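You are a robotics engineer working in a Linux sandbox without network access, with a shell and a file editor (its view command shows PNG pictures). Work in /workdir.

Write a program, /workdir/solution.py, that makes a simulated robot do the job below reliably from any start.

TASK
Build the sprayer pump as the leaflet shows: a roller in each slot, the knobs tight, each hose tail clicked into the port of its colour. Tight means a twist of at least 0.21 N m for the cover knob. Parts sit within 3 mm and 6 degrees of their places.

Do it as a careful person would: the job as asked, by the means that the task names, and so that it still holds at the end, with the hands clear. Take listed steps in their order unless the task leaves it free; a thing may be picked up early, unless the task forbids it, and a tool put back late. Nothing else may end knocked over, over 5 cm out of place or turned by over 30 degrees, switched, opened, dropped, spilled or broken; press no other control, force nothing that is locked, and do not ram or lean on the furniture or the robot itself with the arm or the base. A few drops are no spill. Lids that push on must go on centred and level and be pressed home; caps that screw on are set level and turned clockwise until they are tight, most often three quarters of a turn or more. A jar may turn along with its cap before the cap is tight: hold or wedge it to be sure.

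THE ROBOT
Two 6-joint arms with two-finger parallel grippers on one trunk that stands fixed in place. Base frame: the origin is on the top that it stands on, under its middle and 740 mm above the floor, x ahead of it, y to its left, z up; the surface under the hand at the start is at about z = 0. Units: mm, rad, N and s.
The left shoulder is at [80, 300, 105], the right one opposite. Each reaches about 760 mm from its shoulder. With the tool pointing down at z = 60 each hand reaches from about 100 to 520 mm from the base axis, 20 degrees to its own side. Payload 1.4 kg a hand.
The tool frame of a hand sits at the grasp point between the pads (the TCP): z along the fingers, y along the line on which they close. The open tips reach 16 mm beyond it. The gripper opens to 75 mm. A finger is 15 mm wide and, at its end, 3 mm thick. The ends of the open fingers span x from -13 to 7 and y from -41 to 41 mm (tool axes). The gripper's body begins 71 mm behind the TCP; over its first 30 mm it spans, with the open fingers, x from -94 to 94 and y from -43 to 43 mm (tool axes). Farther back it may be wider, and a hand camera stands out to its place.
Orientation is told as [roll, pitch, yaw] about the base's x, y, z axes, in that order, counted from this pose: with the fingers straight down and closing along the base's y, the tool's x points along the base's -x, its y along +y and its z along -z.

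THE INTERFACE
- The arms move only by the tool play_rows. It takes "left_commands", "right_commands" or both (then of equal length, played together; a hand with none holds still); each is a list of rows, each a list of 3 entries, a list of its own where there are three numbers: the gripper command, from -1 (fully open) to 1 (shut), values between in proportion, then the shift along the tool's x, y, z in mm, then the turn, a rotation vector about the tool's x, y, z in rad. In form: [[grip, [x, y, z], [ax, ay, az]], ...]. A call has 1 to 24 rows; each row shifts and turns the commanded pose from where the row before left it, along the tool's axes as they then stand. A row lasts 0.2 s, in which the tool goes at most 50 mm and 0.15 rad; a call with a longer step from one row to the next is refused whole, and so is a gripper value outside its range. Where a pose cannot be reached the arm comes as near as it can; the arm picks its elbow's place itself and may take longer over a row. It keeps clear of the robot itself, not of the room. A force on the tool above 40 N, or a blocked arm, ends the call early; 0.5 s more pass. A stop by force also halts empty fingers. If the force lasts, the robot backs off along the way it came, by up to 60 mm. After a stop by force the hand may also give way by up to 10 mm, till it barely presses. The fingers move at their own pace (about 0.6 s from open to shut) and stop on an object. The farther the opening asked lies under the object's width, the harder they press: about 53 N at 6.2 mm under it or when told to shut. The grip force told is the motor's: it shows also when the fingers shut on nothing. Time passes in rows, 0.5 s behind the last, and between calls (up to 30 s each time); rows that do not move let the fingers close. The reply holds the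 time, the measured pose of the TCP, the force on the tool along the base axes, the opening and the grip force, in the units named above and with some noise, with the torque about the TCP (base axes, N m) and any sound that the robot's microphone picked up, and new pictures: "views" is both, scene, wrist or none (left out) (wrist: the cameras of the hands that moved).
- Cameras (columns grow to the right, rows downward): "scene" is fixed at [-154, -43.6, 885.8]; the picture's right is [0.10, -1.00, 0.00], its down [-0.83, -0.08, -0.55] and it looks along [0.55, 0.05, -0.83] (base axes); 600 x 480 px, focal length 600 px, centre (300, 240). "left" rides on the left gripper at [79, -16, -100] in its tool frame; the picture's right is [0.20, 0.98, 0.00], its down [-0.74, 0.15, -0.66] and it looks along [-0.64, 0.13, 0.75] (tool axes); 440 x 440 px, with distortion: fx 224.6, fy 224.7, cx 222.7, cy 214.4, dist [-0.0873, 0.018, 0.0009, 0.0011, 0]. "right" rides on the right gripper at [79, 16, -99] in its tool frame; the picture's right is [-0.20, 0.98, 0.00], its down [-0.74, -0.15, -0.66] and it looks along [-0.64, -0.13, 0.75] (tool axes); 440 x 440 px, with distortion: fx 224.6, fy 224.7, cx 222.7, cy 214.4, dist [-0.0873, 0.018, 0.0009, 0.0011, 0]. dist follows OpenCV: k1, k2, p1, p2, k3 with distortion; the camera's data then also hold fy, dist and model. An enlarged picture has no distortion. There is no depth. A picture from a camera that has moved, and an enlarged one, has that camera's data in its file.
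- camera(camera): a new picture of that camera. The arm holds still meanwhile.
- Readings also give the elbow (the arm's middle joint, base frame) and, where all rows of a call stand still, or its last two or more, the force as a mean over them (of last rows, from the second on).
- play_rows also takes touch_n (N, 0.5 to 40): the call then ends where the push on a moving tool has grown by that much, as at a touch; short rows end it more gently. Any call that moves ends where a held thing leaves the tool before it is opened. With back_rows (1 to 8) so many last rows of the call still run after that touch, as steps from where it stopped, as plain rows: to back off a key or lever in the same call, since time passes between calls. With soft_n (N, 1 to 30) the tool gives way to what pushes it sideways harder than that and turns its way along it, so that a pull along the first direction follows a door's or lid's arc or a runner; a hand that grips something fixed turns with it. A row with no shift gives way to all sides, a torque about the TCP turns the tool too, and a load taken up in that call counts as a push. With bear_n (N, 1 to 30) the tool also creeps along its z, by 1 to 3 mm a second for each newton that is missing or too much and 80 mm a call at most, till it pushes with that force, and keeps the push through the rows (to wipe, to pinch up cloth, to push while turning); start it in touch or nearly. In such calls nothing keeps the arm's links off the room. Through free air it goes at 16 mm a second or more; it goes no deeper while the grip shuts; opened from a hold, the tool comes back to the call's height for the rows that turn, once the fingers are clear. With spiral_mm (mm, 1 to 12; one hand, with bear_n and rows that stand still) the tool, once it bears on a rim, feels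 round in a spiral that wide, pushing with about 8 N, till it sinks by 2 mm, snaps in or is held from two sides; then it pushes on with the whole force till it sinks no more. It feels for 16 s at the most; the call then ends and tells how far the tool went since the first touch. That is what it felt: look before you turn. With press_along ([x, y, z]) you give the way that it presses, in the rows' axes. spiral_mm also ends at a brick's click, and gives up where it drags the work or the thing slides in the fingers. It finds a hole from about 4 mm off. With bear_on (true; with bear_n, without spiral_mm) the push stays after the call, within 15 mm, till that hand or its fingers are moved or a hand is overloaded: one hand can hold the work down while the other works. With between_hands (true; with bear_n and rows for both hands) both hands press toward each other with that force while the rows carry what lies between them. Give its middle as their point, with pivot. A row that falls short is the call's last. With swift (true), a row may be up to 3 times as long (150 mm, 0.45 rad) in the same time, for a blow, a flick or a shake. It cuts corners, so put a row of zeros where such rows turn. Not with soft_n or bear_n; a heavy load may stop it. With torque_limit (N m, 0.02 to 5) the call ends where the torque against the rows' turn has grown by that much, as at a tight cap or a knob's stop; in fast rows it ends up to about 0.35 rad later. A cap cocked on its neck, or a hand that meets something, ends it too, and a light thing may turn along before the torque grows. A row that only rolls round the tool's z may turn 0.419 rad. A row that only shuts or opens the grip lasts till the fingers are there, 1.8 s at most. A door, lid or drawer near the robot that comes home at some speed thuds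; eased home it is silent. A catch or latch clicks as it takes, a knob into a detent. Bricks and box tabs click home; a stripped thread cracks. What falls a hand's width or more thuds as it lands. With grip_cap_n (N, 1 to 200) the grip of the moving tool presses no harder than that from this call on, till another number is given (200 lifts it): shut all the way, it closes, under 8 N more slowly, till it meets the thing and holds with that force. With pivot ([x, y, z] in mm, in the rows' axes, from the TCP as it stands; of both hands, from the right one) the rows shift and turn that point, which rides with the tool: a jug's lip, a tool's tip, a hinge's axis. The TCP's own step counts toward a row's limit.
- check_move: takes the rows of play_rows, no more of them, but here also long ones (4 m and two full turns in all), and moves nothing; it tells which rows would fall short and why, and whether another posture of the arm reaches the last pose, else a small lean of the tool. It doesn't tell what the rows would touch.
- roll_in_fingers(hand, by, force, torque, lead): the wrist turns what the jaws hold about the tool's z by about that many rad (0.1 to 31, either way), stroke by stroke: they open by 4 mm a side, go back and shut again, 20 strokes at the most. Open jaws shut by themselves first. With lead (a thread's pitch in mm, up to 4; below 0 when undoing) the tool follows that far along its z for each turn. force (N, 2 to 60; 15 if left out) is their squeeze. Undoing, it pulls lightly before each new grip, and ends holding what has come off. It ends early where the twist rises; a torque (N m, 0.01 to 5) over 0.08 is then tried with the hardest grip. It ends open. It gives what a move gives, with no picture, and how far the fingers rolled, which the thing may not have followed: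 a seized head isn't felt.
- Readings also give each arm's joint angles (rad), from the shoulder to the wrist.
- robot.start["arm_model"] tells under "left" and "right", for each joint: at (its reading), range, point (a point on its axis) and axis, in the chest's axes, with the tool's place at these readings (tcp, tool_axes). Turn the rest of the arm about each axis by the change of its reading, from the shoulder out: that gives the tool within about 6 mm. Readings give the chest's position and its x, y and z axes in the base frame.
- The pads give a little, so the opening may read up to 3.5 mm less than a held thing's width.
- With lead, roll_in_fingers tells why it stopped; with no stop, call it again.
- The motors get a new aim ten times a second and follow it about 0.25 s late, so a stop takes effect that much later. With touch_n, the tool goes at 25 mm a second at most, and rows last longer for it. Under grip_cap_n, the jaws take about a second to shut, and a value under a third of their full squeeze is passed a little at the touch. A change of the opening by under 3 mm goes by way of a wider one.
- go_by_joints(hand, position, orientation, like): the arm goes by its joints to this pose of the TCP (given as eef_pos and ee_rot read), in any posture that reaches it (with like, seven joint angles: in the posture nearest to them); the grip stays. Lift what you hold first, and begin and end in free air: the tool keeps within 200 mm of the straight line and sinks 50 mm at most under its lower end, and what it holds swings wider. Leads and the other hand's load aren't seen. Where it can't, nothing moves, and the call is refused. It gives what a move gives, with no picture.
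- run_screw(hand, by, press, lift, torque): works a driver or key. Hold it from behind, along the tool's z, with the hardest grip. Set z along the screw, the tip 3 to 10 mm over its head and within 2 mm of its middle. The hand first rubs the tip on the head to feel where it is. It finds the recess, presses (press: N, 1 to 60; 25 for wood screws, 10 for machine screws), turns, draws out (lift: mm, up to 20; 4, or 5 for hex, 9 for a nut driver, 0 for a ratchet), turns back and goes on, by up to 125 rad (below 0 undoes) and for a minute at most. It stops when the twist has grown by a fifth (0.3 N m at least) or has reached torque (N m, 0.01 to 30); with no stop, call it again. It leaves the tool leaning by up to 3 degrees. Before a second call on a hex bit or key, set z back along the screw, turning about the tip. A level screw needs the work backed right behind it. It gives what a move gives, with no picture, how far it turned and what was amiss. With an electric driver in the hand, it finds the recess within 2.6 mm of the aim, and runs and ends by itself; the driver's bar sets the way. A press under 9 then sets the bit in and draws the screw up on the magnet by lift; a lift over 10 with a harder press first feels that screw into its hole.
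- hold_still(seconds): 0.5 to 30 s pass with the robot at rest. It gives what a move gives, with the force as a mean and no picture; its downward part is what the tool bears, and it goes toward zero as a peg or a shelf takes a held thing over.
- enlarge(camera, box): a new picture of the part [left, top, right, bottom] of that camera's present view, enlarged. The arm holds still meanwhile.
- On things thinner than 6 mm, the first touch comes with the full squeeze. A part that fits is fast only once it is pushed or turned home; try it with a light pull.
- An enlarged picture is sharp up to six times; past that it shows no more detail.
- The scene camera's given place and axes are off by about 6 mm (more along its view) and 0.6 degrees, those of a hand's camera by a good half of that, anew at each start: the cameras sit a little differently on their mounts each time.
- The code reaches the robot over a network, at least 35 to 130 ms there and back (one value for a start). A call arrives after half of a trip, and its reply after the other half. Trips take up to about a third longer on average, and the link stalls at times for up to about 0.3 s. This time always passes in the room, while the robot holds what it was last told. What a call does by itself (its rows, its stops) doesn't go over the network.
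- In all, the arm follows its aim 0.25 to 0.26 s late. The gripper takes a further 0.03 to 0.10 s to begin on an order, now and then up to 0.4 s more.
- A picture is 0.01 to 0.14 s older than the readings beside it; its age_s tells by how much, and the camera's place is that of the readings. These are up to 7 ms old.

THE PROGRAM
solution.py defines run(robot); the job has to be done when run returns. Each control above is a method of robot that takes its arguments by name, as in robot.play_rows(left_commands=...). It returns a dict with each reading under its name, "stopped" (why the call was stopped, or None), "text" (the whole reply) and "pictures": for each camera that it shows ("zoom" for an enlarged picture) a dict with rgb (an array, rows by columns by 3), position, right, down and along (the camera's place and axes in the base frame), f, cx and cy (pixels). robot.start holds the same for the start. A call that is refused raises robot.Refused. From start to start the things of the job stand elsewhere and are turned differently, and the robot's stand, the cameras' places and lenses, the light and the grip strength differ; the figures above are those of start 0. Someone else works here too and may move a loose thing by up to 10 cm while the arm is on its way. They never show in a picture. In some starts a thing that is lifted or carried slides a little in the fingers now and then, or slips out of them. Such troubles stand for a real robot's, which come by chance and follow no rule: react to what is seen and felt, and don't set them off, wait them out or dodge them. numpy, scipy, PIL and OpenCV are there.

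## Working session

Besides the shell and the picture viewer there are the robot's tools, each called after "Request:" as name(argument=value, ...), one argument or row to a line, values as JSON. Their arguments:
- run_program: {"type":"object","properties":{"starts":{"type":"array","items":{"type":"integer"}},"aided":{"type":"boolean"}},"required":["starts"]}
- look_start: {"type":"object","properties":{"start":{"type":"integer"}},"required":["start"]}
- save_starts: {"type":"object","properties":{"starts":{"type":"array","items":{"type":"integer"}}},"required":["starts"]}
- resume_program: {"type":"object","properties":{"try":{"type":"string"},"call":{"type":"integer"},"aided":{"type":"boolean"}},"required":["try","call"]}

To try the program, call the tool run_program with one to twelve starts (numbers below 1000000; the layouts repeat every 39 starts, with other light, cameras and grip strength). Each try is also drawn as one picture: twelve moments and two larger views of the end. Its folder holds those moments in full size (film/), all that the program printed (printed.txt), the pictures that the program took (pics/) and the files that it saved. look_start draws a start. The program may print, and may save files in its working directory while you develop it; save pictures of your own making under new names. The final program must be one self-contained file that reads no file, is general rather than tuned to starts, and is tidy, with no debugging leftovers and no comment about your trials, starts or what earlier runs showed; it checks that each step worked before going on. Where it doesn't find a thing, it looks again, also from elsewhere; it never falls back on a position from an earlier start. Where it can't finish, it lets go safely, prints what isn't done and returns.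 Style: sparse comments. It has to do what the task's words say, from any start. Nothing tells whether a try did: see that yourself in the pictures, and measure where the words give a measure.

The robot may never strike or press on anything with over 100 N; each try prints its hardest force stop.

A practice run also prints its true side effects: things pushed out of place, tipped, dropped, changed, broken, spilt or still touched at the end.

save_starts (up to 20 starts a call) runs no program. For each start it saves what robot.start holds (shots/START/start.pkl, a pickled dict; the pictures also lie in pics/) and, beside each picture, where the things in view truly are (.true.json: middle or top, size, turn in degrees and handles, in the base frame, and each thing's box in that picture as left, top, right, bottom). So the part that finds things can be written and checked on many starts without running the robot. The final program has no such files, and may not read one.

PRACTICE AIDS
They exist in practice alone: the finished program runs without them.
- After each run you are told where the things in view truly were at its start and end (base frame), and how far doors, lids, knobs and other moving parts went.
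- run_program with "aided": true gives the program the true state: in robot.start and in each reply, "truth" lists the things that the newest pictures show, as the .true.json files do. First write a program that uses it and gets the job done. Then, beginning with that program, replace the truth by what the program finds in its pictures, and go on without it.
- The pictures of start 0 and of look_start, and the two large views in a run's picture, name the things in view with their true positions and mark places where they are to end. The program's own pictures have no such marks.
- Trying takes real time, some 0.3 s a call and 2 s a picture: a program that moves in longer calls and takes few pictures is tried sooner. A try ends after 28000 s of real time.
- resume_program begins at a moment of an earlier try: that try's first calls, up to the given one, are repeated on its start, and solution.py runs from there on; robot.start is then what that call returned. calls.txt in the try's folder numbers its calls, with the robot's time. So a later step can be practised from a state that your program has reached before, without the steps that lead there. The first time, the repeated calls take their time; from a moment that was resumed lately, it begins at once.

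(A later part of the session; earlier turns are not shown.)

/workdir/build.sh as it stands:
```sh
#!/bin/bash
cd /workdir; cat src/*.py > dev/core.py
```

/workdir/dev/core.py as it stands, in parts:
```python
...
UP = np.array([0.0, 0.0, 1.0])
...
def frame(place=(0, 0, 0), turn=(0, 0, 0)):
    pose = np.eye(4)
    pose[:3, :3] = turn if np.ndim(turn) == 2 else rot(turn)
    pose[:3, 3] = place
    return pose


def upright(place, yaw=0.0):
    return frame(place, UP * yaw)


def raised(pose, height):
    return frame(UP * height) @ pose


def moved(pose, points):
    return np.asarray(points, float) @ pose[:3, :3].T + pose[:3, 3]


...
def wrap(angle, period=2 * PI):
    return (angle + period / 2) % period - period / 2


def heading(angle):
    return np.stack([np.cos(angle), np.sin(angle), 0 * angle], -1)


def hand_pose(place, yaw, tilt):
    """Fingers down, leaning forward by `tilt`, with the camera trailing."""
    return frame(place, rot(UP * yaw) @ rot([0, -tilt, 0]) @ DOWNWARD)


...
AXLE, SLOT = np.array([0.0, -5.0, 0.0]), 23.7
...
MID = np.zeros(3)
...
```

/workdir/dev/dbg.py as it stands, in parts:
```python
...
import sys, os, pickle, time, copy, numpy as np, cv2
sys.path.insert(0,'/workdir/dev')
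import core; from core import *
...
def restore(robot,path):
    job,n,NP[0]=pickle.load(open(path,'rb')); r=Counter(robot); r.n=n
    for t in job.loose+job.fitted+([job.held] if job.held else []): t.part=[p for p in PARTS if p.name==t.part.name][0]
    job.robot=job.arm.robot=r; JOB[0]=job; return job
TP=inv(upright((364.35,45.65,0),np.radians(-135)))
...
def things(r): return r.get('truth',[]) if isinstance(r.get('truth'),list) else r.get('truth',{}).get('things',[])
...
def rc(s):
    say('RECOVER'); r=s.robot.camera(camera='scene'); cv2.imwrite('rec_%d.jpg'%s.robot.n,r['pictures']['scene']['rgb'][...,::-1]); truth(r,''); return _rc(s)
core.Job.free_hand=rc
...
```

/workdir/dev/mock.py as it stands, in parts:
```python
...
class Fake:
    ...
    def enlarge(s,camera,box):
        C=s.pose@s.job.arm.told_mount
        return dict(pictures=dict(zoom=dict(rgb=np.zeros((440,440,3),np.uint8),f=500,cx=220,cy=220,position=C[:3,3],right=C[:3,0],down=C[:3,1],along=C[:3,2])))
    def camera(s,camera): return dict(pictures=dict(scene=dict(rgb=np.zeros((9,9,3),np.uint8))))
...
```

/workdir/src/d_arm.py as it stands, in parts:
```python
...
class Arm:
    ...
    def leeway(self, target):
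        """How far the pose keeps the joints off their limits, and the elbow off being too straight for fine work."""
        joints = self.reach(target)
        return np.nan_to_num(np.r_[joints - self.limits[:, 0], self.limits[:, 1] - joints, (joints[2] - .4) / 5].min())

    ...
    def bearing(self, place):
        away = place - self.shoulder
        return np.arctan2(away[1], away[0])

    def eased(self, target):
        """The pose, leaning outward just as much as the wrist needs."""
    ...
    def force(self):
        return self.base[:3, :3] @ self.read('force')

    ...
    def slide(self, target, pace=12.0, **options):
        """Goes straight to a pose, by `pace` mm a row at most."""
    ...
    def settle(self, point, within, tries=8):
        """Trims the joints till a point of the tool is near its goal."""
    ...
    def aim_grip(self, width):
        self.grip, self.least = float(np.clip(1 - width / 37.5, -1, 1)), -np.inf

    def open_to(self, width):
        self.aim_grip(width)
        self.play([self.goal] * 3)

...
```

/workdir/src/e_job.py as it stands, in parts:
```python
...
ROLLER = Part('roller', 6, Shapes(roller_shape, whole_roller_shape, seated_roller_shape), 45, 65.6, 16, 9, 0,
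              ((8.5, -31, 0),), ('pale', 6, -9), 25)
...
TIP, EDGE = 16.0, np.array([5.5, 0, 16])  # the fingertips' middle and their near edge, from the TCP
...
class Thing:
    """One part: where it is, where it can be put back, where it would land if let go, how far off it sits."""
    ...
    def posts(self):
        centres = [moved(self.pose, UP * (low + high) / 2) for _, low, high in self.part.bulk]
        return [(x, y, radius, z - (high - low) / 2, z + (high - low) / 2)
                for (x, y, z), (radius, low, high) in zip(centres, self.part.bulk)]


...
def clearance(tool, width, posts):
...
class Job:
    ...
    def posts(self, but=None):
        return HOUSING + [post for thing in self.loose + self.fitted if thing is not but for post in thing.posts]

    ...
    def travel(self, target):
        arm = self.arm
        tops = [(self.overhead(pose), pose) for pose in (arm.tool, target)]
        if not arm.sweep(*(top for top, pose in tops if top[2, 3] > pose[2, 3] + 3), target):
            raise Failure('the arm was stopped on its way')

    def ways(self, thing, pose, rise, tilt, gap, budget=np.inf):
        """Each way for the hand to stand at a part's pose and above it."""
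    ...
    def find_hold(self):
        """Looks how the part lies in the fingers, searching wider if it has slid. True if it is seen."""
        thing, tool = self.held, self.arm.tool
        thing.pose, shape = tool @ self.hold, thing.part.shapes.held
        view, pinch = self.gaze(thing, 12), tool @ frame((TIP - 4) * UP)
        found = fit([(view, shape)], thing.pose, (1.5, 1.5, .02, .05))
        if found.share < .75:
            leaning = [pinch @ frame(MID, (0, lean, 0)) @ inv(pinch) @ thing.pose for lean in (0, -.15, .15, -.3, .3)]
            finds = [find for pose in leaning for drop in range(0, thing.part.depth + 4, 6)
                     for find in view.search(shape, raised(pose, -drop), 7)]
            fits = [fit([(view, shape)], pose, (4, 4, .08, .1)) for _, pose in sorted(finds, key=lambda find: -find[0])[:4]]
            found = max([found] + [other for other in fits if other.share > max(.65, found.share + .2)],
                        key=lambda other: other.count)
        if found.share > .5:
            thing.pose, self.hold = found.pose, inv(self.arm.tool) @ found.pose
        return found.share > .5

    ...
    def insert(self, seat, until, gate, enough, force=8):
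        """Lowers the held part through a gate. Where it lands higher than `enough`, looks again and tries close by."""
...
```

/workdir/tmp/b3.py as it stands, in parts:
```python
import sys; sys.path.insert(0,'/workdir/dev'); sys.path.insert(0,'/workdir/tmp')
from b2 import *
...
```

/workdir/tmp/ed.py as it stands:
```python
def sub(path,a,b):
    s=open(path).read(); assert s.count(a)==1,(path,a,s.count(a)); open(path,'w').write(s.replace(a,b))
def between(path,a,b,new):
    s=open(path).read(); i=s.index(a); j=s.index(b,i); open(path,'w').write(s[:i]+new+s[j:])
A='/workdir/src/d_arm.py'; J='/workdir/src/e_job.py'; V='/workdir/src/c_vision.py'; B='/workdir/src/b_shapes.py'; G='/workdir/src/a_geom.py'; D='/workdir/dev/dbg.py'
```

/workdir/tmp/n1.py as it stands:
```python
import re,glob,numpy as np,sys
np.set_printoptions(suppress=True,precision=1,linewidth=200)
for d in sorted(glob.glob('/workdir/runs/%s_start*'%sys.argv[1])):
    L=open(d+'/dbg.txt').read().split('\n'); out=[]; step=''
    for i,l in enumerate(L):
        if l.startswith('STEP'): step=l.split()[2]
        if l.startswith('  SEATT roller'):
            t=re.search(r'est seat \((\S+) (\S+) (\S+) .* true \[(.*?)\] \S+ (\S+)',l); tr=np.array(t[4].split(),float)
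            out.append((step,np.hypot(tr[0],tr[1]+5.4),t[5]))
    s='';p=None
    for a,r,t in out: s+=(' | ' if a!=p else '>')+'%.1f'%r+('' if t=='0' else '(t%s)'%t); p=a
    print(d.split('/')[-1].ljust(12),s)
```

Request:
run_program(
  starts=[4,13,5,10,7,1],
  aided=true,
)

```text
start 4: the program ran to its end; ended at 590 s after 477 calls; force stops 0; side effects: none; picture: runs/030_start4/film.png
truly, at the start (base frame, mm): rotor middle [537.0, 134.0, 60.0], turned -135.0 degrees; roller middle [527.0, 258.0, 30.0], turned -135.0 degrees; roller middle [491.0, 223.0, 30.0], turned -135.0 degrees; roller middle [456.0, 187.0, 30.0], turned -135.0 degrees; roller middle [490.0, 295.0, 30.0], turned -135.0 degrees; roller middle [455.0, 260.0, 30.0], turned -135.0 degrees; roller middle [419.0, 224.0, 30.0], turned -135.0 degrees; pump cover middle [261.0, -140.0, 39.0], turned -135.0 degrees; bearing middle [329.0, 166.0, 24.0], turned -135.0 degrees; cover knob middle [202.0, -4.0, 26.0], turned -135.0 degrees; cover knob middle [158.0, -47.0, 26.0], turned -135.0 degrees; cover knob middle [114.0, -91.0, 26.0], turned -135.0 degrees; green hose tail middle [279.0, 117.0, 43.0], turned -135.0 degrees; red hose tail middle [237.0, 74.0, 43.0], turned -135.0 degrees; lid middle [315.0, -428.0, 173.0], turned -135.0 degrees; spray can middle [315.0, -428.0, 89.0], turned -135.0 degrees
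truly, at the end (base frame, mm): rotor middle [361.0, 49.0, 70.0], turned -135.0 degrees; roller middle [388.0, 42.0, 50.0], turned -146.0 degrees; roller middle [367.0, 24.0, 50.0], turned -175.0 degrees; roller middle [341.0, 30.0, 50.0], turned 151.0 degrees; roller middle [381.0, 69.0, 50.0], turned -125.0 degrees; roller middle [354.0, 74.0, 50.0], turned -60.0 degrees; roller middle [338.0, 55.0, 50.0], turned 80.0 degrees; pump cover middle [261.0, -140.0, 39.0], turned -135.0 degrees; bearing middle [329.0, 166.0, 24.0], turned -135.0 degrees; cover knob middle [202.0, -4.0, 26.0], turned -135.0 degrees; cover knob middle [158.0, -47.0, 26.0], turned -135.0 degrees; cover knob middle [114.0, -91.0, 26.0], turned -135.0 degrees; green hose tail middle [279.0, 117.0, 43.0], turned -135.0 degrees; red hose tail middle [237.0, 74.0, 43.0], turned -135.0 degrees; lid middle [315.0, -428.0, 173.0], turned -135.0 degrees; spray can middle [315.0, -428.0, 89.0], turned -135.0 degrees
ck rollers 350

start 13: the program ran to its end; ended at 757 s after 617 calls; force stops 0; side effects: none; picture: runs/030_start13/film.png
truly, at the start (base frame, mm): rotor middle [537.0, 134.0, 60.0], turned -135.0 degrees; roller middle [527.0, 258.0, 30.0], turned -135.0 degrees; roller middle [491.0, 223.0, 30.0], turned -135.0 degrees; roller middle [456.0, 187.0, 30.0], turned -135.0 degrees; roller middle [490.0, 295.0, 30.0], turned -135.0 degrees; roller middle [455.0, 260.0, 30.0], turned -135.0 degrees; roller middle [419.0, 224.0, 30.0], turned -135.0 degrees; pump cover middle [261.0, -140.0, 39.0], turned -135.0 degrees; bearing middle [329.0, 166.0, 24.0], turned -135.0 degrees; cover knob middle [202.0, -4.0, 26.0], turned -135.0 degrees; cover knob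 middle [158.0, -47.0, 26.0], turned -135.0 degrees; cover knob middle [114.0, -91.0, 26.0], turned -135.0 degrees; green hose tail middle [279.0, 117.0, 43.0], turned -135.0 degrees; red hose tail middle [237.0, 74.0, 43.0], turned -135.0 degrees; lid middle [315.0, -428.0, 173.0], turned -135.0 degrees; spray can middle [315.0, -428.0, 89.0], turned -135.0 degrees
truly, at the end (base frame, mm): rotor middle [361.0, 49.0, 70.0], turned -135.0 degrees; roller middle [390.0, 42.0, 50.0], turned -141.0 degrees; roller middle [368.0, 20.0, 50.0], turned 157.0 degrees; roller middle [343.0, 31.0, 50.0], turned -10.0 degrees; roller middle [380.0, 69.0, 50.0], turned 52.0 degrees; roller middle [355.0, 72.0, 50.0], turned 168.0 degrees; roller middle [336.0, 56.0, 50.0], turned -145.0 degrees; pump cover middle [261.0, -140.0, 39.0], turned -135.0 degrees; bearing middle [329.0, 166.0, 24.0], turned -135.0 degrees; cover knob middle [202.0, -4.0, 26.0], turned -135.0 degrees; cover knob middle [158.0, -47.0, 26.0], turned -135.0 degrees; cover knob middle [114.0, -91.0, 26.0], turned -135.0 degrees; green hose tail middle [279.0, 117.0, 43.0], turned -135.0 degrees; red hose tail middle [237.0, 74.0, 43.0], turned -135.0 degrees; lid middle [315.0, -428.0, 173.0], turned -135.0 degrees; spray can middle [315.0, -428.0, 89.0], turned -135.0 degrees
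roller 5: it has slid in the fingers
ck rollers 460

start 5: the program ran to its end; ended at 694 s after 532 calls; force stops 0; side effects: none; picture: runs/030_start5/film.png
truly, at the start (base frame, mm): rotor middle [537.0, 134.0, 60.0], turned -135.0 degrees; roller middle [527.0, 258.0, 30.0], turned -135.0 degrees; roller middle [491.0, 223.0, 30.0], turned -135.0 degrees; roller middle [456.0, 187.0, 30.0], turned -135.0 degrees; roller middle [490.0, 295.0, 30.0], turned -135.0 degrees; roller middle [455.0, 260.0, 30.0], turned -135.0 degrees; roller middle [419.0, 224.0, 30.0], turned -135.0 degrees; pump cover middle [261.0, -140.0, 39.0], turned -135.0 degrees; bearing middle [329.0, 166.0, 24.0], turned -135.0 degrees; cover knob middle [202.0, -4.0, 26.0], turned -135.0 degrees; cover knob middle [158.0, -47.0, 26.0], turned -135.0 degrees; cover knob middle [114.0, -91.0, 26.0], turned -135.0 degrees; green hose tail middle [279.0, 117.0, 43.0], turned -135.0 degrees; lid middle [315.0, -428.0, 173.0], turned -135.0 degrees; spray can middle [315.0, -428.0, 89.0], turned -135.0 degrees; pump body middle [370.0, 40.0, 49.0], turned -135.0 degrees
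truly, at the end (base frame, mm): rotor middle [361.0, 50.0, 70.0], turned -134.0 degrees; roller middle [388.0, 43.0, 50.0], turned -142.0 degrees; roller middle [369.0, 22.0, 50.0], turned 173.0 degrees; roller middle [342.0, 29.0, 50.0], turned 136.0 degrees; roller middle [380.0, 70.0, 50.0], turned -105.0 degrees; roller middle [354.0, 73.0, 50.0], turned -62.0 degrees; roller middle [338.0, 55.0, 50.0], turned 76.0 degrees; pump cover middle [261.0, -140.0, 39.0], turned -135.0 degrees; bearing middle [329.0, 166.0, 24.0], turned -135.0 degrees; cover knob middle [202.0, -4.0, 26.0], turned -135.0 degrees; cover knob middle [158.0, -47.0, 26.0], turned -135.0 degrees; cover knob middle [114.0, -91.0, 26.0], turned -135.0 degrees; green hose tail middle [279.0, 117.0, 43.0], turned -135.0 degrees; lid middle [315.0, -428.0, 173.0], turned -135.0 degrees; spray can middle [315.0, -428.0, 89.0], turned -135.0 degrees; pump body middle [370.0, 40.0, 49.0], turned -135.0 degrees
ck rollers 362

start 10: the program ran to its end; ended at 719 s after 553 calls; force stops 0; side effects: none; picture: runs/030_start10/film.png
truly, at the start (base frame, mm): rotor middle [537.0, 134.0, 60.0], turned -135.0 degrees; roller middle [527.0, 258.0, 30.0], turned -135.0 degrees; roller middle [491.0, 223.0, 30.0], turned -135.0 degrees; roller middle [456.0, 187.0, 30.0], turned -135.0 degrees; roller middle [490.0, 295.0, 30.0], turned -135.0 degrees; roller middle [455.0, 260.0, 30.0], turned -135.0 degrees; roller middle [419.0, 224.0, 30.0], turned -135.0 degrees; pump cover middle [261.0, -140.0, 39.0], turned -135.0 degrees; bearing middle [329.0, 166.0, 24.0], turned -135.0 degrees; cover knob middle [202.0, -4.0, 26.0], turned -135.0 degrees; cover knob middle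 [158.0, -47.0, 26.0], turned -135.0 degrees; cover knob middle [114.0, -91.0, 26.0], turned -135.0 degrees; green hose tail middle [279.0, 117.0, 43.0], turned -135.0 degrees; red hose tail middle [237.0, 74.0, 43.0], turned -135.0 degrees; lid middle [315.0, -428.0, 173.0], turned -135.0 degrees; spray can middle [315.0, -428.0, 89.0], turned -135.0 degrees
truly, at the end (base frame, mm): rotor middle [360.0, 49.0, 70.0], turned -135.0 degrees; roller middle [392.0, 42.0, 50.0], turned -148.0 degrees; roller middle [369.0, 20.0, 50.0], turned -170.0 degrees; roller middle [340.0, 29.0, 50.0], turned 144.0 degrees; roller middle [380.0, 68.0, 50.0], turned -119.0 degrees; roller middle [354.0, 72.0, 50.0], turned -71.0 degrees; roller middle [337.0, 56.0, 50.0], turned 83.0 degrees; pump cover middle [261.0, -140.0, 39.0], turned -135.0 degrees; bearing middle [329.0, 166.0, 24.0], turned -135.0 degrees; cover knob middle [202.0, -4.0, 26.0], turned -135.0 degrees; cover knob middle [158.0, -47.0, 26.0], turned -135.0 degrees; cover knob middle [114.0, -91.0, 26.0], turned -135.0 degrees; green hose tail middle [279.0, 117.0, 43.0], turned -135.0 degrees; red hose tail middle [237.0, 74.0, 43.0], turned -135.0 degrees; lid middle [315.0, -428.0, 173.0], turned -135.0 degrees; spray can middle [315.0, -428.0, 89.0], turned -135.0 degrees
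rotor: it has slid in the fingers
ck rollers 393

start 7: the program ran to its end; ended at 664 s after 521 calls; force stops 0; side effects: none; picture: runs/030_start7/film.png
truly, at the start (base frame, mm): rotor middle [537.0, 134.0, 60.0], turned -135.0 degrees; roller middle [527.0, 258.0, 30.0], turned -135.0 degrees; roller middle [491.0, 223.0, 30.0], turned -135.0 degrees; roller middle [456.0, 187.0, 30.0], turned -135.0 degrees; roller middle [490.0, 295.0, 30.0], turned -135.0 degrees; roller middle [455.0, 260.0, 30.0], turned -135.0 degrees; roller middle [419.0, 224.0, 30.0], turned -135.0 degrees; pump cover middle [261.0, -140.0, 39.0], turned -135.0 degrees; bearing middle [329.0, 166.0, 24.0], turned -135.0 degrees; cover knob middle [202.0, -4.0, 26.0], turned -135.0 degrees; cover knob middle [158.0, -47.0, 26.0], turned -135.0 degrees; cover knob middle [114.0, -91.0, 26.0], turned -135.0 degrees; green hose tail middle [279.0, 117.0, 43.0], turned -135.0 degrees; red hose tail middle [237.0, 74.0, 43.0], turned -135.0 degrees; lid middle [315.0, -428.0, 173.0], turned -135.0 degrees; spray can middle [315.0, -428.0, 89.0], turned -135.0 degrees
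truly, at the end (base frame, mm): rotor middle [361.0, 50.0, 70.0], turned -134.0 degrees; roller middle [387.0, 43.0, 50.0], turned -147.0 degrees; roller middle [369.0, 20.0, 50.0], turned 174.0 degrees; roller middle [341.0, 28.0, 50.0], turned 126.0 degrees; roller middle [380.0, 70.0, 50.0], turned -117.0 degrees; roller middle [353.0, 73.0, 50.0], turned -58.0 degrees; roller middle [337.0, 55.0, 50.0], turned 88.0 degrees; pump cover middle [261.0, -140.0, 39.0], turned -135.0 degrees; bearing middle [329.0, 166.0, 24.0], turned -135.0 degrees; cover knob middle [202.0, -4.0, 26.0], turned -135.0 degrees; cover knob middle [158.0, -47.0, 26.0], turned -135.0 degrees; cover knob middle [114.0, -91.0, 26.0], turned -135.0 degrees; green hose tail middle [279.0, 117.0, 43.0], turned -135.0 degrees; red hose tail middle [237.0, 74.0, 43.0], turned -135.0 degrees; lid middle [315.0, -428.0, 173.0], turned -135.0 degrees; spray can middle [315.0, -428.0, 89.0], turned -135.0 degrees
ck rollers 363

start 1: the program ran to its end; ended at 656 s after 500 calls; force stops 0; side effects: none; picture: runs/030_start1/film.png
truly, at the start (base frame, mm): rotor middle [537.0, 134.0, 60.0], turned -135.0 degrees; roller middle [527.0, 258.0, 30.0], turned -135.0 degrees; roller middle [491.0, 223.0, 30.0], turned -135.0 degrees; roller middle [456.0, 187.0, 30.0], turned -135.0 degrees; roller middle [490.0, 295.0, 30.0], turned -135.0 degrees; roller middle [455.0, 260.0, 30.0], turned -135.0 degrees; roller middle [419.0, 224.0, 30.0], turned -135.0 degrees; pump cover middle [261.0, -140.0, 39.0], turned -135.0 degrees; bearing middle [329.0, 166.0, 24.0], turned -135.0 degrees; cover knob middle [202.0, -4.0, 26.0], turned -135.0 degrees; cover knob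 middle [158.0, -47.0, 26.0], turned -135.0 degrees; cover knob middle [114.0, -91.0, 26.0], turned -135.0 degrees; green hose tail middle [279.0, 117.0, 43.0], turned -135.0 degrees; lid middle [315.0, -428.0, 173.0], turned -135.0 degrees; spray can middle [315.0, -428.0, 89.0], turned -135.0 degrees; ear defenders middle [159.0, -499.0, 41.0], turned -155.0 degrees
truly, at the end (base frame, mm): rotor middle [361.0, 50.0, 70.0], turned -135.0 degrees; roller middle [389.0, 42.0, 50.0], turned -139.0 degrees; roller middle [369.0, 18.0, 50.0], turned 157.0 degrees; roller middle [342.0, 30.0, 50.0], turned 15.0 degrees; roller middle [379.0, 68.0, 50.0], turned -127.0 degrees; roller middle [355.0, 72.0, 50.0], turned -51.0 degrees; roller middle [338.0, 56.0, 50.0], turned 75.0 degrees; pump cover middle [261.0, -140.0, 39.0], turned -135.0 degrees; bearing middle [329.0, 166.0, 24.0], turned -135.0 degrees; cover knob middle [202.0, -4.0, 26.0], turned -135.0 degrees; cover knob middle [158.0, -47.0, 26.0], turned -135.0 degrees; cover knob middle [114.0, -91.0, 26.0], turned -135.0 degrees; green hose tail middle [279.0, 117.0, 43.0], turned -135.0 degrees; lid middle [315.0, -428.0, 173.0], turned -135.0 degrees; spray can middle [315.0, -428.0, 89.0], turned -135.0 degrees; ear defenders middle [159.0, -499.0, 41.0], turned -155.0 degrees
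ck rollers 366
```

```bash
cd /workdir; python3 tmp/n1.py 030 | sed 's/ | / /g'; grep -B2 -A0 -h "bear_n" runs/030_start10/dbg.txt | cut -c1-150 | sed -n '1,4p;13,16p;25,28p;37,40p'; for s in 13 10; do grep -B9 -m1 "slid in" runs/030_start$s/dbg.txt | grep -E "fit|hold|HOLD|FAIL" | cut -c1-170; done
```

```text
030_start1    23.5 23.2 28.3 25.5 32.6 30.4 26.9>26.9>26.9 32.6>32.6>32.6 29.4>29.4>29.4
030_start10   24.4 23.5 28.3 26.9 31.6 34.6 29.0>29.0>29.0 26.9>26.9>26.9 31.6>30.6>30.6 33.3>32.3>32.3
030_start13   25.4 23.2 26.9 29.0 31.6 31.4 26.9>26.9>25.5 29.0>29.0>27.6 30.6>30.6>30.4 30.4>30.4>30.4
030_start4    23.2 25.4 27.6 29.0 30.0 29.4 27.6>27.6>27.6 29.0>29.0>28.3 26.3 29.4>28.4>28.4
030_start5    23.2 24.4 28.3 29.0 30.9 29.2 27.6>27.6>27.6 29.0>28.3>28.3 30.9>29.7>28.7 28.2>28.2>28.2
030_start7    24.2 24.7 29.0 28.3 31.8 27.2 29.0>29.0>29.0 28.3>28.3>28.3 31.6>31.6>30.6 27.2>27.2>27.2
 397  457.5 n1  tip   34.6  -0.9  81.6 lag  -0.2  -0.4  -0.7 |  -0.2   0.3   0.3 F   0.3   8.7   2.7 Tz 0.06 s0 -0.2 w 0.1 41.1  
 398  458.7 n3  tip   34.9  -0.9  70.6 lag   0.0  -0.4   0.4 |  -0.1   0.2   0.2 F   0.6   5.5   1.6 Tz 0.07 s0 -1.0 w 0.1 40.6  
 399  460.3 n5  tip   34.5   1.4  66.4 lag  -0.4   1.8  -3.8 |   0.3   0.2   0.1 F   1.0   1.6   2.2 Tz 0.05 s0 -0.2 w 0.1 40.3  {'bear_n': 3}
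 400  461.9 n5  tip   31.6   2.8  64.3 lag   3.8   3.0  -6.0 |   0.7  -0.7   0.3 F   1.9   4.2   9.1 Tz 0.10 s0 -1.0 w 0.1 40.7  {'bear_n': 3}
 426  508.5 n5  tip   35.7  -0.1  65.5 lag   0.7   0.4  -4.7 |  -0.0  -0.1   0.1 F   0.5   2.8   1.4 Tz 0.06 s0 -1.0 w 0.0 43.9  {'bear_n': 3}
 427  510.1 n5  tip   33.4   0.3  64.4 lag   5.4   0.7  -5.9 |   0.1  -1.3   0.5 F   2.1   4.3   8.0 Tz 0.04 s0 -1.0 w 0.0 43.8  {'bear_n': 3}
--
 440  528.7 n1  tip  -32.9  -0.6  69.2 lag   0.4  -1.0  -1.0 |  -0.2   0.0   0.1 F  -1.3   6.1   1.9 Tz 0.03 s0 1.0 w 0.1 43.8  
--
 462  565.6 n1  tip  -34.8   1.4  71.7 lag  -0.2   2.0   1.5 |   0.7  -0.1   0.1 F   0.3  -6.5  -3.2 Tz 0.03 s0 -0.2 w 0.1 43.9  
 463  566.5 n1  tip  -34.4  -0.8  70.1 lag   0.1  -0.0  -0.1 |   0.3  -0.2   0.1 F  -1.9   8.2   1.7 Tz 0.05 s0 -0.2 w 0.1 44.1  
 464  568.1 n5  tip  -34.5   0.3  67.0 lag   0.1   1.0  -3.3 |   0.4  -0.1  -0.1 F  -0.6   3.7   2.1 Tz 0.02 s0 -1.0 w 0.1 43.7  {'bear_n': 3}
 491  612.4 n1  tip   18.4  31.7  69.4 lag   0.1   0.0  -0.8 |   0.0   0.1  -0.2 F  -0.2   1.6  -2.8 Tz 0.08 s0 -1.0 w 0.0 43.8  
 492  614.0 n5  tip   18.0  32.5  66.2 lag  -0.3   0.9  -4.1 |   0.2   0.1  -0.2 F   1.0   2.9   1.9 Tz 0.05 s0 -1.0 w 0.0 44.1  {'bear_n': 3}
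 493  616.0 n7  tip   16.3  31.5  65.1 lag   3.1   8.3  -5.2 |   2.0  -0.7  -0.1 F   0.7   8.0   5.5 Tz 0.02 s0 -1.0 w 0.0 43.4  {'bear_n': 3}
--
  fit v82 whole_roller (9.26 18.18 169.43 yaw -66.7 lean 0.67 -6.27) d [-0.13 0.08 -0.18 | -0.18 -0.52 -0.01] share 0.72 n 33
  fit v82 whole_roller (9.91 20.95 168.34 yaw -67.4 lean 1.44 -2.61) d [-2.72 1.72 -1.59 | -2.31 -3.61 -0.66] share 0.89 n 42
  fit v82 whole_roller (10.15 21.92 168.00 yaw -66.5 lean 1.75 -1.08) d [-1.37 0.09 -1.74 | 3.62 0.32 0.09] share 0.94 n 44
  fit v82 whole_roller (10.04 21.47 168.13 yaw -66.8 lean 1.57 -1.87) d [1.01 -1.26 4.10 | -2.74 -4.22 -0.03] share 0.94 n 44
  fit v82 whole_roller (9.23 18.84 165.21 yaw -66.2 lean -1.80 -13.90) d [0.59 -0.08 1.50 | -1.69 0.45 -0.02] share 0.71 n 37
  hold (tool frame) top [-3.56  1.2   9.39] foot [ 7.26  0.02 38.41] vs plan [-2.10 0.77 -1.73 | -4.00 -5.80 0.63] depth 7.5 True
  HOLDT est-true [ 1.19  2.91 -0.49] tilt est 2.1 true 8
FAIL check_hold Failure('it has slid in the fingers')
  fit v28 rotor (-186.48 65.14 130.95 yaw -1.4 lean 0.73 -2.24) d [-0.57 0.42 0.07 | 0.81 0.24 -1.28] share 0.29 n 35
  fit v28 rotor (-186.18 60.38 110.85 yaw -2.2 lean -0.37 0.05) d [0.28 -6.12 -2.57 | 7.04 0.41 -2.18] share 0.90 n 130
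  fit v28 rotor (-186.18 60.11 110.90 yaw -2.3 lean -0.39 -0.17) d [-0.24 1.52 -1.85 | -1.23 -0.92 -2.20] share 0.89 n 131
  fit v28 rotor (-186.17 60.26 110.84 yaw -2.2 lean -0.37 -0.07) d [0.76 -3.31 4.09 | -1.34 -0.90 -2.14] share 0.90 n 130
  fit v28 rotor (-186.20 60.49 110.77 yaw -2.2 lean -0.37 0.10) d [1.40 -9.94 3.32 | 6.99 0.40 -2.18] share 0.89 n 129
  hold (tool frame) top [-0.44  0.34  3.14] foot [39.06 -0.99 86.22] vs plan [0.30 -4.85 -18.08 | -1.22 -1.02 -2.32] depth 11.8 True
  HOLDT est-true [-0.6   1.35  1.9 ] tilt est 0.4 true 0
FAIL check_hold Failure('it has slid in the fingers')
```

```bash
cd /workdir; python3 - <<'E'
import sys; sys.path.insert(0,'/workdir/tmp')
from ed import *
sub(J,"        if found.share < .75:\n            leaning","        if found.share < .55:\n            leaning")
E
./build.sh
cat > solution.py <<'E'
import sys; sys.path.insert(0,'/workdir/dev')
from dbg import *
import dbg
def run(robot):
    job=restore(robot,'/workdir/runs/030_start10/ck_rollers.pkl'); arm=job.arm
    def tr(roller,tag):
        r=job.robot.camera(camera='left'); T=[t for t in things(r) if 'roller' in t['name']]
        t=min(T,key=lambda t:norm((moved(TP,t['centre'])-roller.place)[:2])); c=moved(TP,t['centre'])
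        e=moved(arm.tool,EDGE); out=(roller.place-AXLE)*(1,1,0)/SLOT
        print(tag,'r %.1f z %.0f tilt %s'%(norm((c-AXLE)[:2]),c[2],t['tilt']),'edge r %.1f side %.1f z %.1f'%((e-AXLE)@out,(e-AXLE)@np.cross(UP,out),e[2]),'F %.1f %.1f'%(arm.force@out,arm.force[2]))
    for roller,e,tilt,press in ((job.fitted[3],4,.2,1),(job.fitted[5],4,.3,1),(job.fitted[6],2,.2,2)):
        out=(roller.place-AXLE)*(1,1,0)/SLOT
        tips = Thing(ROLLER._replace(width=0, depth=-8), upright(roller.place + 9 * out))
        way=min(w for w in job.ways(tips, tips.pose, 10, tilt, 0) if heading(w.yaw)@out>.7)
        print('roller',roller.place,roller.offset,'heading vs out',heading(way.yaw)@out)
        edge = job.pump @ hand_pose(roller.place + roller.offset + e * out + 3 * UP, way.yaw,tilt) @ frame(-EDGE)
        arm.aim_grip(0); job.travel(raised(edge,12)); arm.settle(EDGE,1.5); arm.slide(edge,pace=5); arm.settle(EDGE,.8)
        tr(roller,'above'); cv2.imwrite('above%d.jpg'%job.fitted.index(roller),job.robot.enlarge(camera='left',box=[150,190,290,330])['pictures']['zoom']['rgb'][...,::-1])
        for k in range(12):
            edge=raised(edge,-1); arm.slide(edge)
            if moved(arm.tool,EDGE)[2]<68 and arm.force[2]>3+press: break
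        tr(roller,'down %d'%k)
        for k in range(7):
            edge=frame(-2.5*out)@edge; arm.slide(edge); tr(roller,' drag %d'%k)
        arm.slide(raised(edge,25),pace=4); tr(roller,'lifted')
E
```

```text
(no output)
```

Request:
resume_program(
  try="030_start10",
  call=393,
  aided=true,
)

```text
start 10: the program ran to its end; ended at 525 s after 102 calls; force stops 0; side effects: none; picture: runs/031_start10/film.png
truly, at the start (base frame, mm): rotor middle [537.0, 134.0, 60.0], turned -135.0 degrees; roller middle [527.0, 258.0, 30.0], turned -135.0 degrees; roller middle [491.0, 223.0, 30.0], turned -135.0 degrees; roller middle [456.0, 187.0, 30.0], turned -135.0 degrees; roller middle [490.0, 295.0, 30.0], turned -135.0 degrees; roller middle [455.0, 260.0, 30.0], turned -135.0 degrees; roller middle [419.0, 224.0, 30.0], turned -135.0 degrees; pump cover middle [261.0, -140.0, 39.0], turned -135.0 degrees; bearing middle [329.0, 166.0, 24.0], turned -135.0 degrees; cover knob middle [202.0, -4.0, 26.0], turned -135.0 degrees; cover knob middle [158.0, -47.0, 26.0], turned -135.0 degrees; cover knob middle [114.0, -91.0, 26.0], turned -135.0 degrees; green hose tail middle [279.0, 117.0, 43.0], turned -135.0 degrees; red hose tail middle [237.0, 74.0, 43.0], turned -135.0 degrees; lid middle [315.0, -428.0, 173.0], turned -135.0 degrees; spray can middle [315.0, -428.0, 89.0], turned -135.0 degrees
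truly, at the end (base frame, mm): rotor middle [360.0, 49.0, 70.0], turned -135.0 degrees; roller middle [388.0, 42.0, 50.0], turned -143.0 degrees; roller middle [369.0, 17.0, 50.0], turned -173.0 degrees; roller middle [340.0, 29.0, 50.0], turned 141.0 degrees; roller middle [380.0, 69.0, 50.0], turned -118.0 degrees; roller middle [355.0, 73.0, 50.0], turned -70.0 degrees; roller middle [337.0, 56.0, 50.0], turned 82.0 degrees; pump cover middle [261.0, -140.0, 39.0], turned -135.0 degrees; bearing middle [329.0, 166.0, 24.0], turned -135.0 degrees; cover knob middle [202.0, -4.0, 26.0], turned -135.0 degrees; cover knob middle [158.0, -47.0, 26.0], turned -135.0 degrees; cover knob middle [114.0, -91.0, 26.0], turned -135.0 degrees; green hose tail middle [279.0, 117.0, 43.0], turned -135.0 degrees; red hose tail middle [237.0, 74.0, 43.0], turned -135.0 degrees; pump body middle [370.0, 40.0, 49.0], turned -135.0 degrees; sprayer pump board middle [357.0, 53.0, 15.0], turned -135.0 degrees
roller [24.11 -5.3  65.6 ] [ 4.13 -0.27  0.01] heading vs out 0.9350004164204099
above r 29.0 z 50 tilt 0 edge r 32.8 side -0.1 z 69.7 F -0.4 -0.2
down 5 r 29.0 z 50 tilt 0 edge r 32.9 side 0.0 z 63.8 F -0.3 4.4
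 drag 0 r 29.0 z 50 tilt 0 edge r 32.1 side 0.1 z 63.8 F 0.6 4.2
 drag 1 r 29.0 z 50 tilt 0 edge r 32.0 side 0.2 z 63.7 F 0.8 3.5
 drag 2 r 27.6 z 50 tilt 4 edge r 30.5 side 0.8 z 64.0 F 1.7 -0.9
 drag 3 r 26.9 z 50 tilt 6 edge r 28.0 side 0.9 z 64.2 F 2.4 3.0
 drag 4 r 25.5 z 50 tilt 10 edge r 25.9 side 1.3 z 64.7 F 2.7 3.0
 drag 5 r 29.0 z 50 tilt 0 edge r 21.8 side 1.4 z 64.7 F 0.7 -0.2
 drag 6 r 29.0 z 50 tilt 0 edge r 20.0 side 1.5 z 64.6 F 2.5 2.0
lifted r 29.0 z 50 tilt 0 edge r 18.4 side 4.2 z 87.8 F 1.1 -4.0
roller [12.01 15.4  65.6 ] [ 3.67  7.43 -0.  ] heading vs out 0.9891997995095894
above r 33.2 z 50 tilt 0 edge r 36.1 side 1.1 z 69.5 F 3.6 -1.0
down 9 r 33.2 z 50 tilt 1 edge r 36.5 side 1.2 z 64.0 F 6.7 5.5
 drag 0 r 33.2 z 49 tilt 0 edge r 36.5 side 1.0 z 63.7 F 6.0 5.5
 drag 1 r 33.2 z 49 tilt 0 edge r 36.5 side 0.7 z 63.7 F 6.6 4.7
 drag 2 r 32.2 z 50 tilt 1 edge r 35.1 side 1.6 z 64.0 F 7.3 4.4
 drag 3 r 32.0 z 50 tilt 4 edge r 33.4 side 1.4 z 64.4 F 7.3 3.5
 drag 4 r 30.3 z 50 tilt 8 edge r 31.3 side 2.7 z 64.7 F 8.2 3.6
 drag 5 r 29.1 z 51 tilt 14 edge r 28.2 side 1.7 z 65.1 F 6.7 4.5
 drag 6 r 27.2 z 51 tilt 19 edge r 25.1 side 2.2 z 64.6 F 6.5 6.0
lifted r 33.2 z 50 tilt 0 edge r 23.6 side 2.0 z 85.7 F -3.1 -3.6
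roller [-12.21  15.78  65.6 ] [-6.57  6.83  0.01] heading vs out 0.9363996286560459
above r 26.2 z 50 tilt 0 edge r 36.3 side 2.2 z 69.4 F -0.6 -1.4
down 7 r 26.2 z 50 tilt 0 edge r 36.8 side 1.8 z 63.2 F 7.2 7.0
 drag 0 r 26.2 z 50 tilt 0 edge r 36.5 side 1.6 z 63.4 F 7.4 6.2
 drag 1 r 26.2 z 50 tilt 0 edge r 36.6 side 1.9 z 63.1 F 7.4 7.8
 drag 2 r 26.2 z 50 tilt 0 edge r 36.4 side 1.8 z 63.1 F 8.3 6.4
 drag 3 r 26.2 z 50 tilt 0 edge r 35.7 side 1.8 z 62.8 F 8.3 5.7
 drag 4 r 24.0 z 50 tilt 0 edge r 33.4 side 1.6 z 62.3 F 8.0 5.2
 drag 5 r 23.0 z 50 tilt 0 edge r 31.9 side 1.9 z 62.1 F 9.7 4.6
 drag 6 r 23.0 z 50 tilt 0 edge r 31.4 side 2.0 z 62.0 F 10.8 4.1
lifted r 28.1 z 50 tilt 0 edge r 23.9 side 3.9 z 86.3 F -4.3 -3.8
```

```bash
cd /workdir; cat > solution.py <<'E'
import sys; sys.path.insert(0,'/workdir/dev')
from dbg import *
import dbg
def run(robot):
    job=restore(robot,'/workdir/runs/030_start10/ck_rollers.pkl'); arm=job.arm
    def tr(roller,tag,pt):
        T=[]
        for cam in ('left','scene'):
            r=job.robot.camera(camera=cam); T=[t for t in things(r) if 'roller' in t['name'] and norm((moved(TP,t['centre'])-roller.place)[:2])<13]
            if T: break
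        e=moved(arm.tool,pt); out=(roller.place-AXLE)*(1,1,0)/SLOT
        print(tag,'r %.1f t%s'%(norm((moved(TP,T[0]['centre'])-AXLE)[:2]),T[0]['tilt']) if T else 'hidden','| edge r %.1f side %.1f z %.1f'%((e-AXLE)@out,(e-AXLE)@np.cross(UP,out),e[2]),'F %.1f %.1f'%(arm.force@out,arm.force[2]))
    for i in (3,4,5,6):
        roller=job.fitted[i]
        out=(roller.place-AXLE)*(1,1,0)/SLOT
        b=arm.bearing(roller.place); d=wrap(np.arctan2(out[1],out[0])-b); s=np.sign(d)
        yaw=b+s*max(abs(d),min(1.05,abs(d)+.6)); pt=np.array([-1,0,16.])
        for phi in np.arange(0,.8,.04):
            R=frame(MID,heading(yaw)*phi*-s)@hand_pose(MID,yaw,0)
            pt[1]=-3*np.sign(R[2,1]) if phi else 0
            edge=job.pump@frame(roller.place+roller.offset+7*out+3*UP)@R@frame(-pt)
            if arm.leeway(raised(edge,12))>.04: break
        print('roller',i,'d %.2f phi %.2f'%(d,phi),'clear',clearance(frame(-14*out+5*UP)@edge,0,job.posts()))
        arm.aim_grip(0); job.travel(raised(edge,12)); arm.settle(pt,1.5); arm.slide(edge,pace=5); arm.settle(pt,.8)
        tr(roller,'above',pt)
        for k in range(12):
            edge=raised(edge,-1); arm.slide(edge)
            if moved(arm.tool,pt)[2]<68 and arm.force[2]>4: break
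        tr(roller,'down %d'%k,pt)
        for k in range(6):
            edge=frame(-3*out)@edge; arm.slide(edge); tr(roller,' drag',pt)
        arm.slide(arm.eased(raised(edge,30)),pace=4); arm.open_to(40); tr(roller,'lifted',pt)
E
```

```text
(no output)
```

Request:
resume_program(
  try="030_start10",
  call=393,
  aided=true,
)

```text
start 10: the program ran to its end; ended at 564 s after 121 calls; force stops 0; side effects: none; picture: runs/032_start10/film.png
truly, at the start (base frame, mm): rotor middle [537.0, 134.0, 60.0], turned -135.0 degrees; roller middle [527.0, 258.0, 30.0], turned -135.0 degrees; roller middle [491.0, 223.0, 30.0], turned -135.0 degrees; roller middle [456.0, 187.0, 30.0], turned -135.0 degrees; roller middle [490.0, 295.0, 30.0], turned -135.0 degrees; roller middle [455.0, 260.0, 30.0], turned -135.0 degrees; roller middle [419.0, 224.0, 30.0], turned -135.0 degrees; pump cover middle [261.0, -140.0, 39.0], turned -135.0 degrees; bearing middle [329.0, 166.0, 24.0], turned -135.0 degrees; cover knob middle [202.0, -4.0, 26.0], turned -135.0 degrees; cover knob middle [158.0, -47.0, 26.0], turned -135.0 degrees; cover knob middle [114.0, -91.0, 26.0], turned -135.0 degrees; green hose tail middle [279.0, 117.0, 43.0], turned -135.0 degrees; red hose tail middle [237.0, 74.0, 43.0], turned -135.0 degrees; lid middle [315.0, -428.0, 173.0], turned -135.0 degrees; spray can middle [315.0, -428.0, 89.0], turned -135.0 degrees
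truly, at the end (base frame, mm): rotor middle [361.0, 50.0, 70.0], turned -135.0 degrees; roller middle [386.0, 42.0, 50.0], turned -145.0 degrees; roller middle [368.0, 22.0, 50.0], turned -172.0 degrees; roller middle [340.0, 29.0, 50.0], turned 141.0 degrees; roller middle [377.0, 66.0, 50.0], turned -117.0 degrees; roller middle [355.0, 73.0, 50.0], turned -70.0 degrees; roller middle [337.0, 56.0, 50.0], turned 82.0 degrees; pump cover middle [261.0, -140.0, 39.0], turned -135.0 degrees; bearing middle [329.0, 166.0, 24.0], turned -135.0 degrees; cover knob middle [202.0, -4.0, 26.0], turned -135.0 degrees; cover knob middle [158.0, -47.0, 26.0], turned -135.0 degrees; cover knob middle [114.0, -91.0, 26.0], turned -135.0 degrees; green hose tail middle [279.0, 117.0, 43.0], turned -135.0 degrees; red hose tail middle [237.0, 74.0, 43.0], turned -135.0 degrees; pump body middle [370.0, 40.0, 49.0], turned -135.0 degrees; sprayer pump board middle [357.0, 53.0, 15.0], turned -135.0 degrees
roller 3 d -1.60 phi 0.00 clear 6.492230413479076
above r 29.0 t0 | edge r 36.0 side -0.3 z 68.7 F 0.3 -2.5
down 6 r 29.0 t0 | edge r 35.5 side 0.9 z 65.0 F -0.5 8.5
 drag r 29.0 t0 | edge r 35.2 side 1.1 z 64.8 F 3.2 5.8
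 drag r 29.0 t0 | edge r 33.8 side 1.3 z 65.0 F 5.4 6.2
 drag r 29.0 t0 | edge r 33.3 side 1.0 z 64.2 F 5.6 9.2
 drag r 29.0 t0 | edge r 26.1 side 1.1 z 64.5 F 0.4 2.6
 drag r 29.0 t0 | edge r 22.0 side 1.0 z 63.4 F 1.9 5.6
 drag r 29.0 t1 | edge r 20.5 side 1.0 z 63.3 F 3.5 4.8
lifted r 29.0 t0 | edge r 17.5 side 4.3 z 91.5 F 0.9 0.6
roller 4 d 1.43 phi 0.00 clear 4.493686045292483
above r 27.6 t0 | edge r 33.1 side 0.0 z 68.4 F -2.3 -2.0
down 5 r 27.6 t0 | edge r 33.1 side -1.8 z 64.4 F 1.3 9.3
 drag r 27.6 t0 | edge r 32.0 side -2.1 z 64.3 F 3.2 8.7
 drag r 27.6 t0 | edge r 31.7 side -2.1 z 64.0 F 3.7 8.8
 drag r 27.6 t0 | edge r 31.2 side -2.2 z 63.7 F 4.8 9.7
 drag r 27.6 t0 | edge r 30.9 side -2.1 z 63.7 F 6.0 10.5
 drag r 27.6 t0 | edge r 30.6 side -2.1 z 63.6 F 6.7 11.2
 drag r 24.0 t0 | edge r 23.6 side -2.4 z 63.3 F -0.0 1.9
lifted r 24.0 t0 | edge r 19.7 side -3.3 z 90.9 F 0.6 -0.2
roller 5 d -0.57 phi 0.00 clear 7.234361027460585
above r 33.2 t0 | edge r 39.2 side -0.1 z 69.5 F 9.9 1.8
down 6 r 33.2 t0 | edge r 38.6 side -0.2 z 65.3 F 8.7 5.9
 drag r 33.2 t0 | edge r 38.5 side -0.2 z 65.2 F 8.2 6.7
 drag r 33.2 t0 | edge r 38.0 side 0.0 z 64.9 F 9.8 5.9
 drag r 33.2 t0 | edge r 37.2 side 0.5 z 64.8 F 9.6 6.6
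 drag r 33.2 t0 | edge r 36.3 side 0.3 z 64.9 F 9.9 7.1
 drag r 33.2 t0 | edge r 34.8 side 0.4 z 64.6 F 9.5 6.1
 drag r 29.4 t3 | edge r 29.4 side 1.3 z 64.4 F 8.7 5.2
lifted r 28.4 t0 | edge r 24.4 side -0.8 z 95.1 F -2.4 -1.2
roller 6 d 0.43 phi 0.00 clear 7.505055748942457
above r 26.2 t0 | edge r 41.7 side 2.1 z 69.4 F -7.8 -3.0
down 4 r 26.2 t0 | edge r 42.6 side 1.6 z 65.1 F 8.2 6.9
 drag r 26.2 t0 | edge r 42.3 side 1.6 z 65.0 F 10.0 4.4
 drag r 26.2 t0 | edge r 41.7 side 1.7 z 65.1 F 10.0 4.9
 drag r 26.2 t0 | edge r 41.2 side 1.3 z 65.0 F 9.4 5.1
 drag r 26.2 t0 | edge r 40.5 side 1.1 z 64.9 F 9.5 5.9
 drag r 26.2 t0 | edge r 40.2 side 1.3 z 64.6 F 9.3 6.1
 drag r 26.2 t0 | edge r 39.2 side 1.2 z 64.5 F 10.3 7.2
lifted r 26.2 t0 | edge r 28.4 side 3.0 z 93.4 F 1.0 0.8
```

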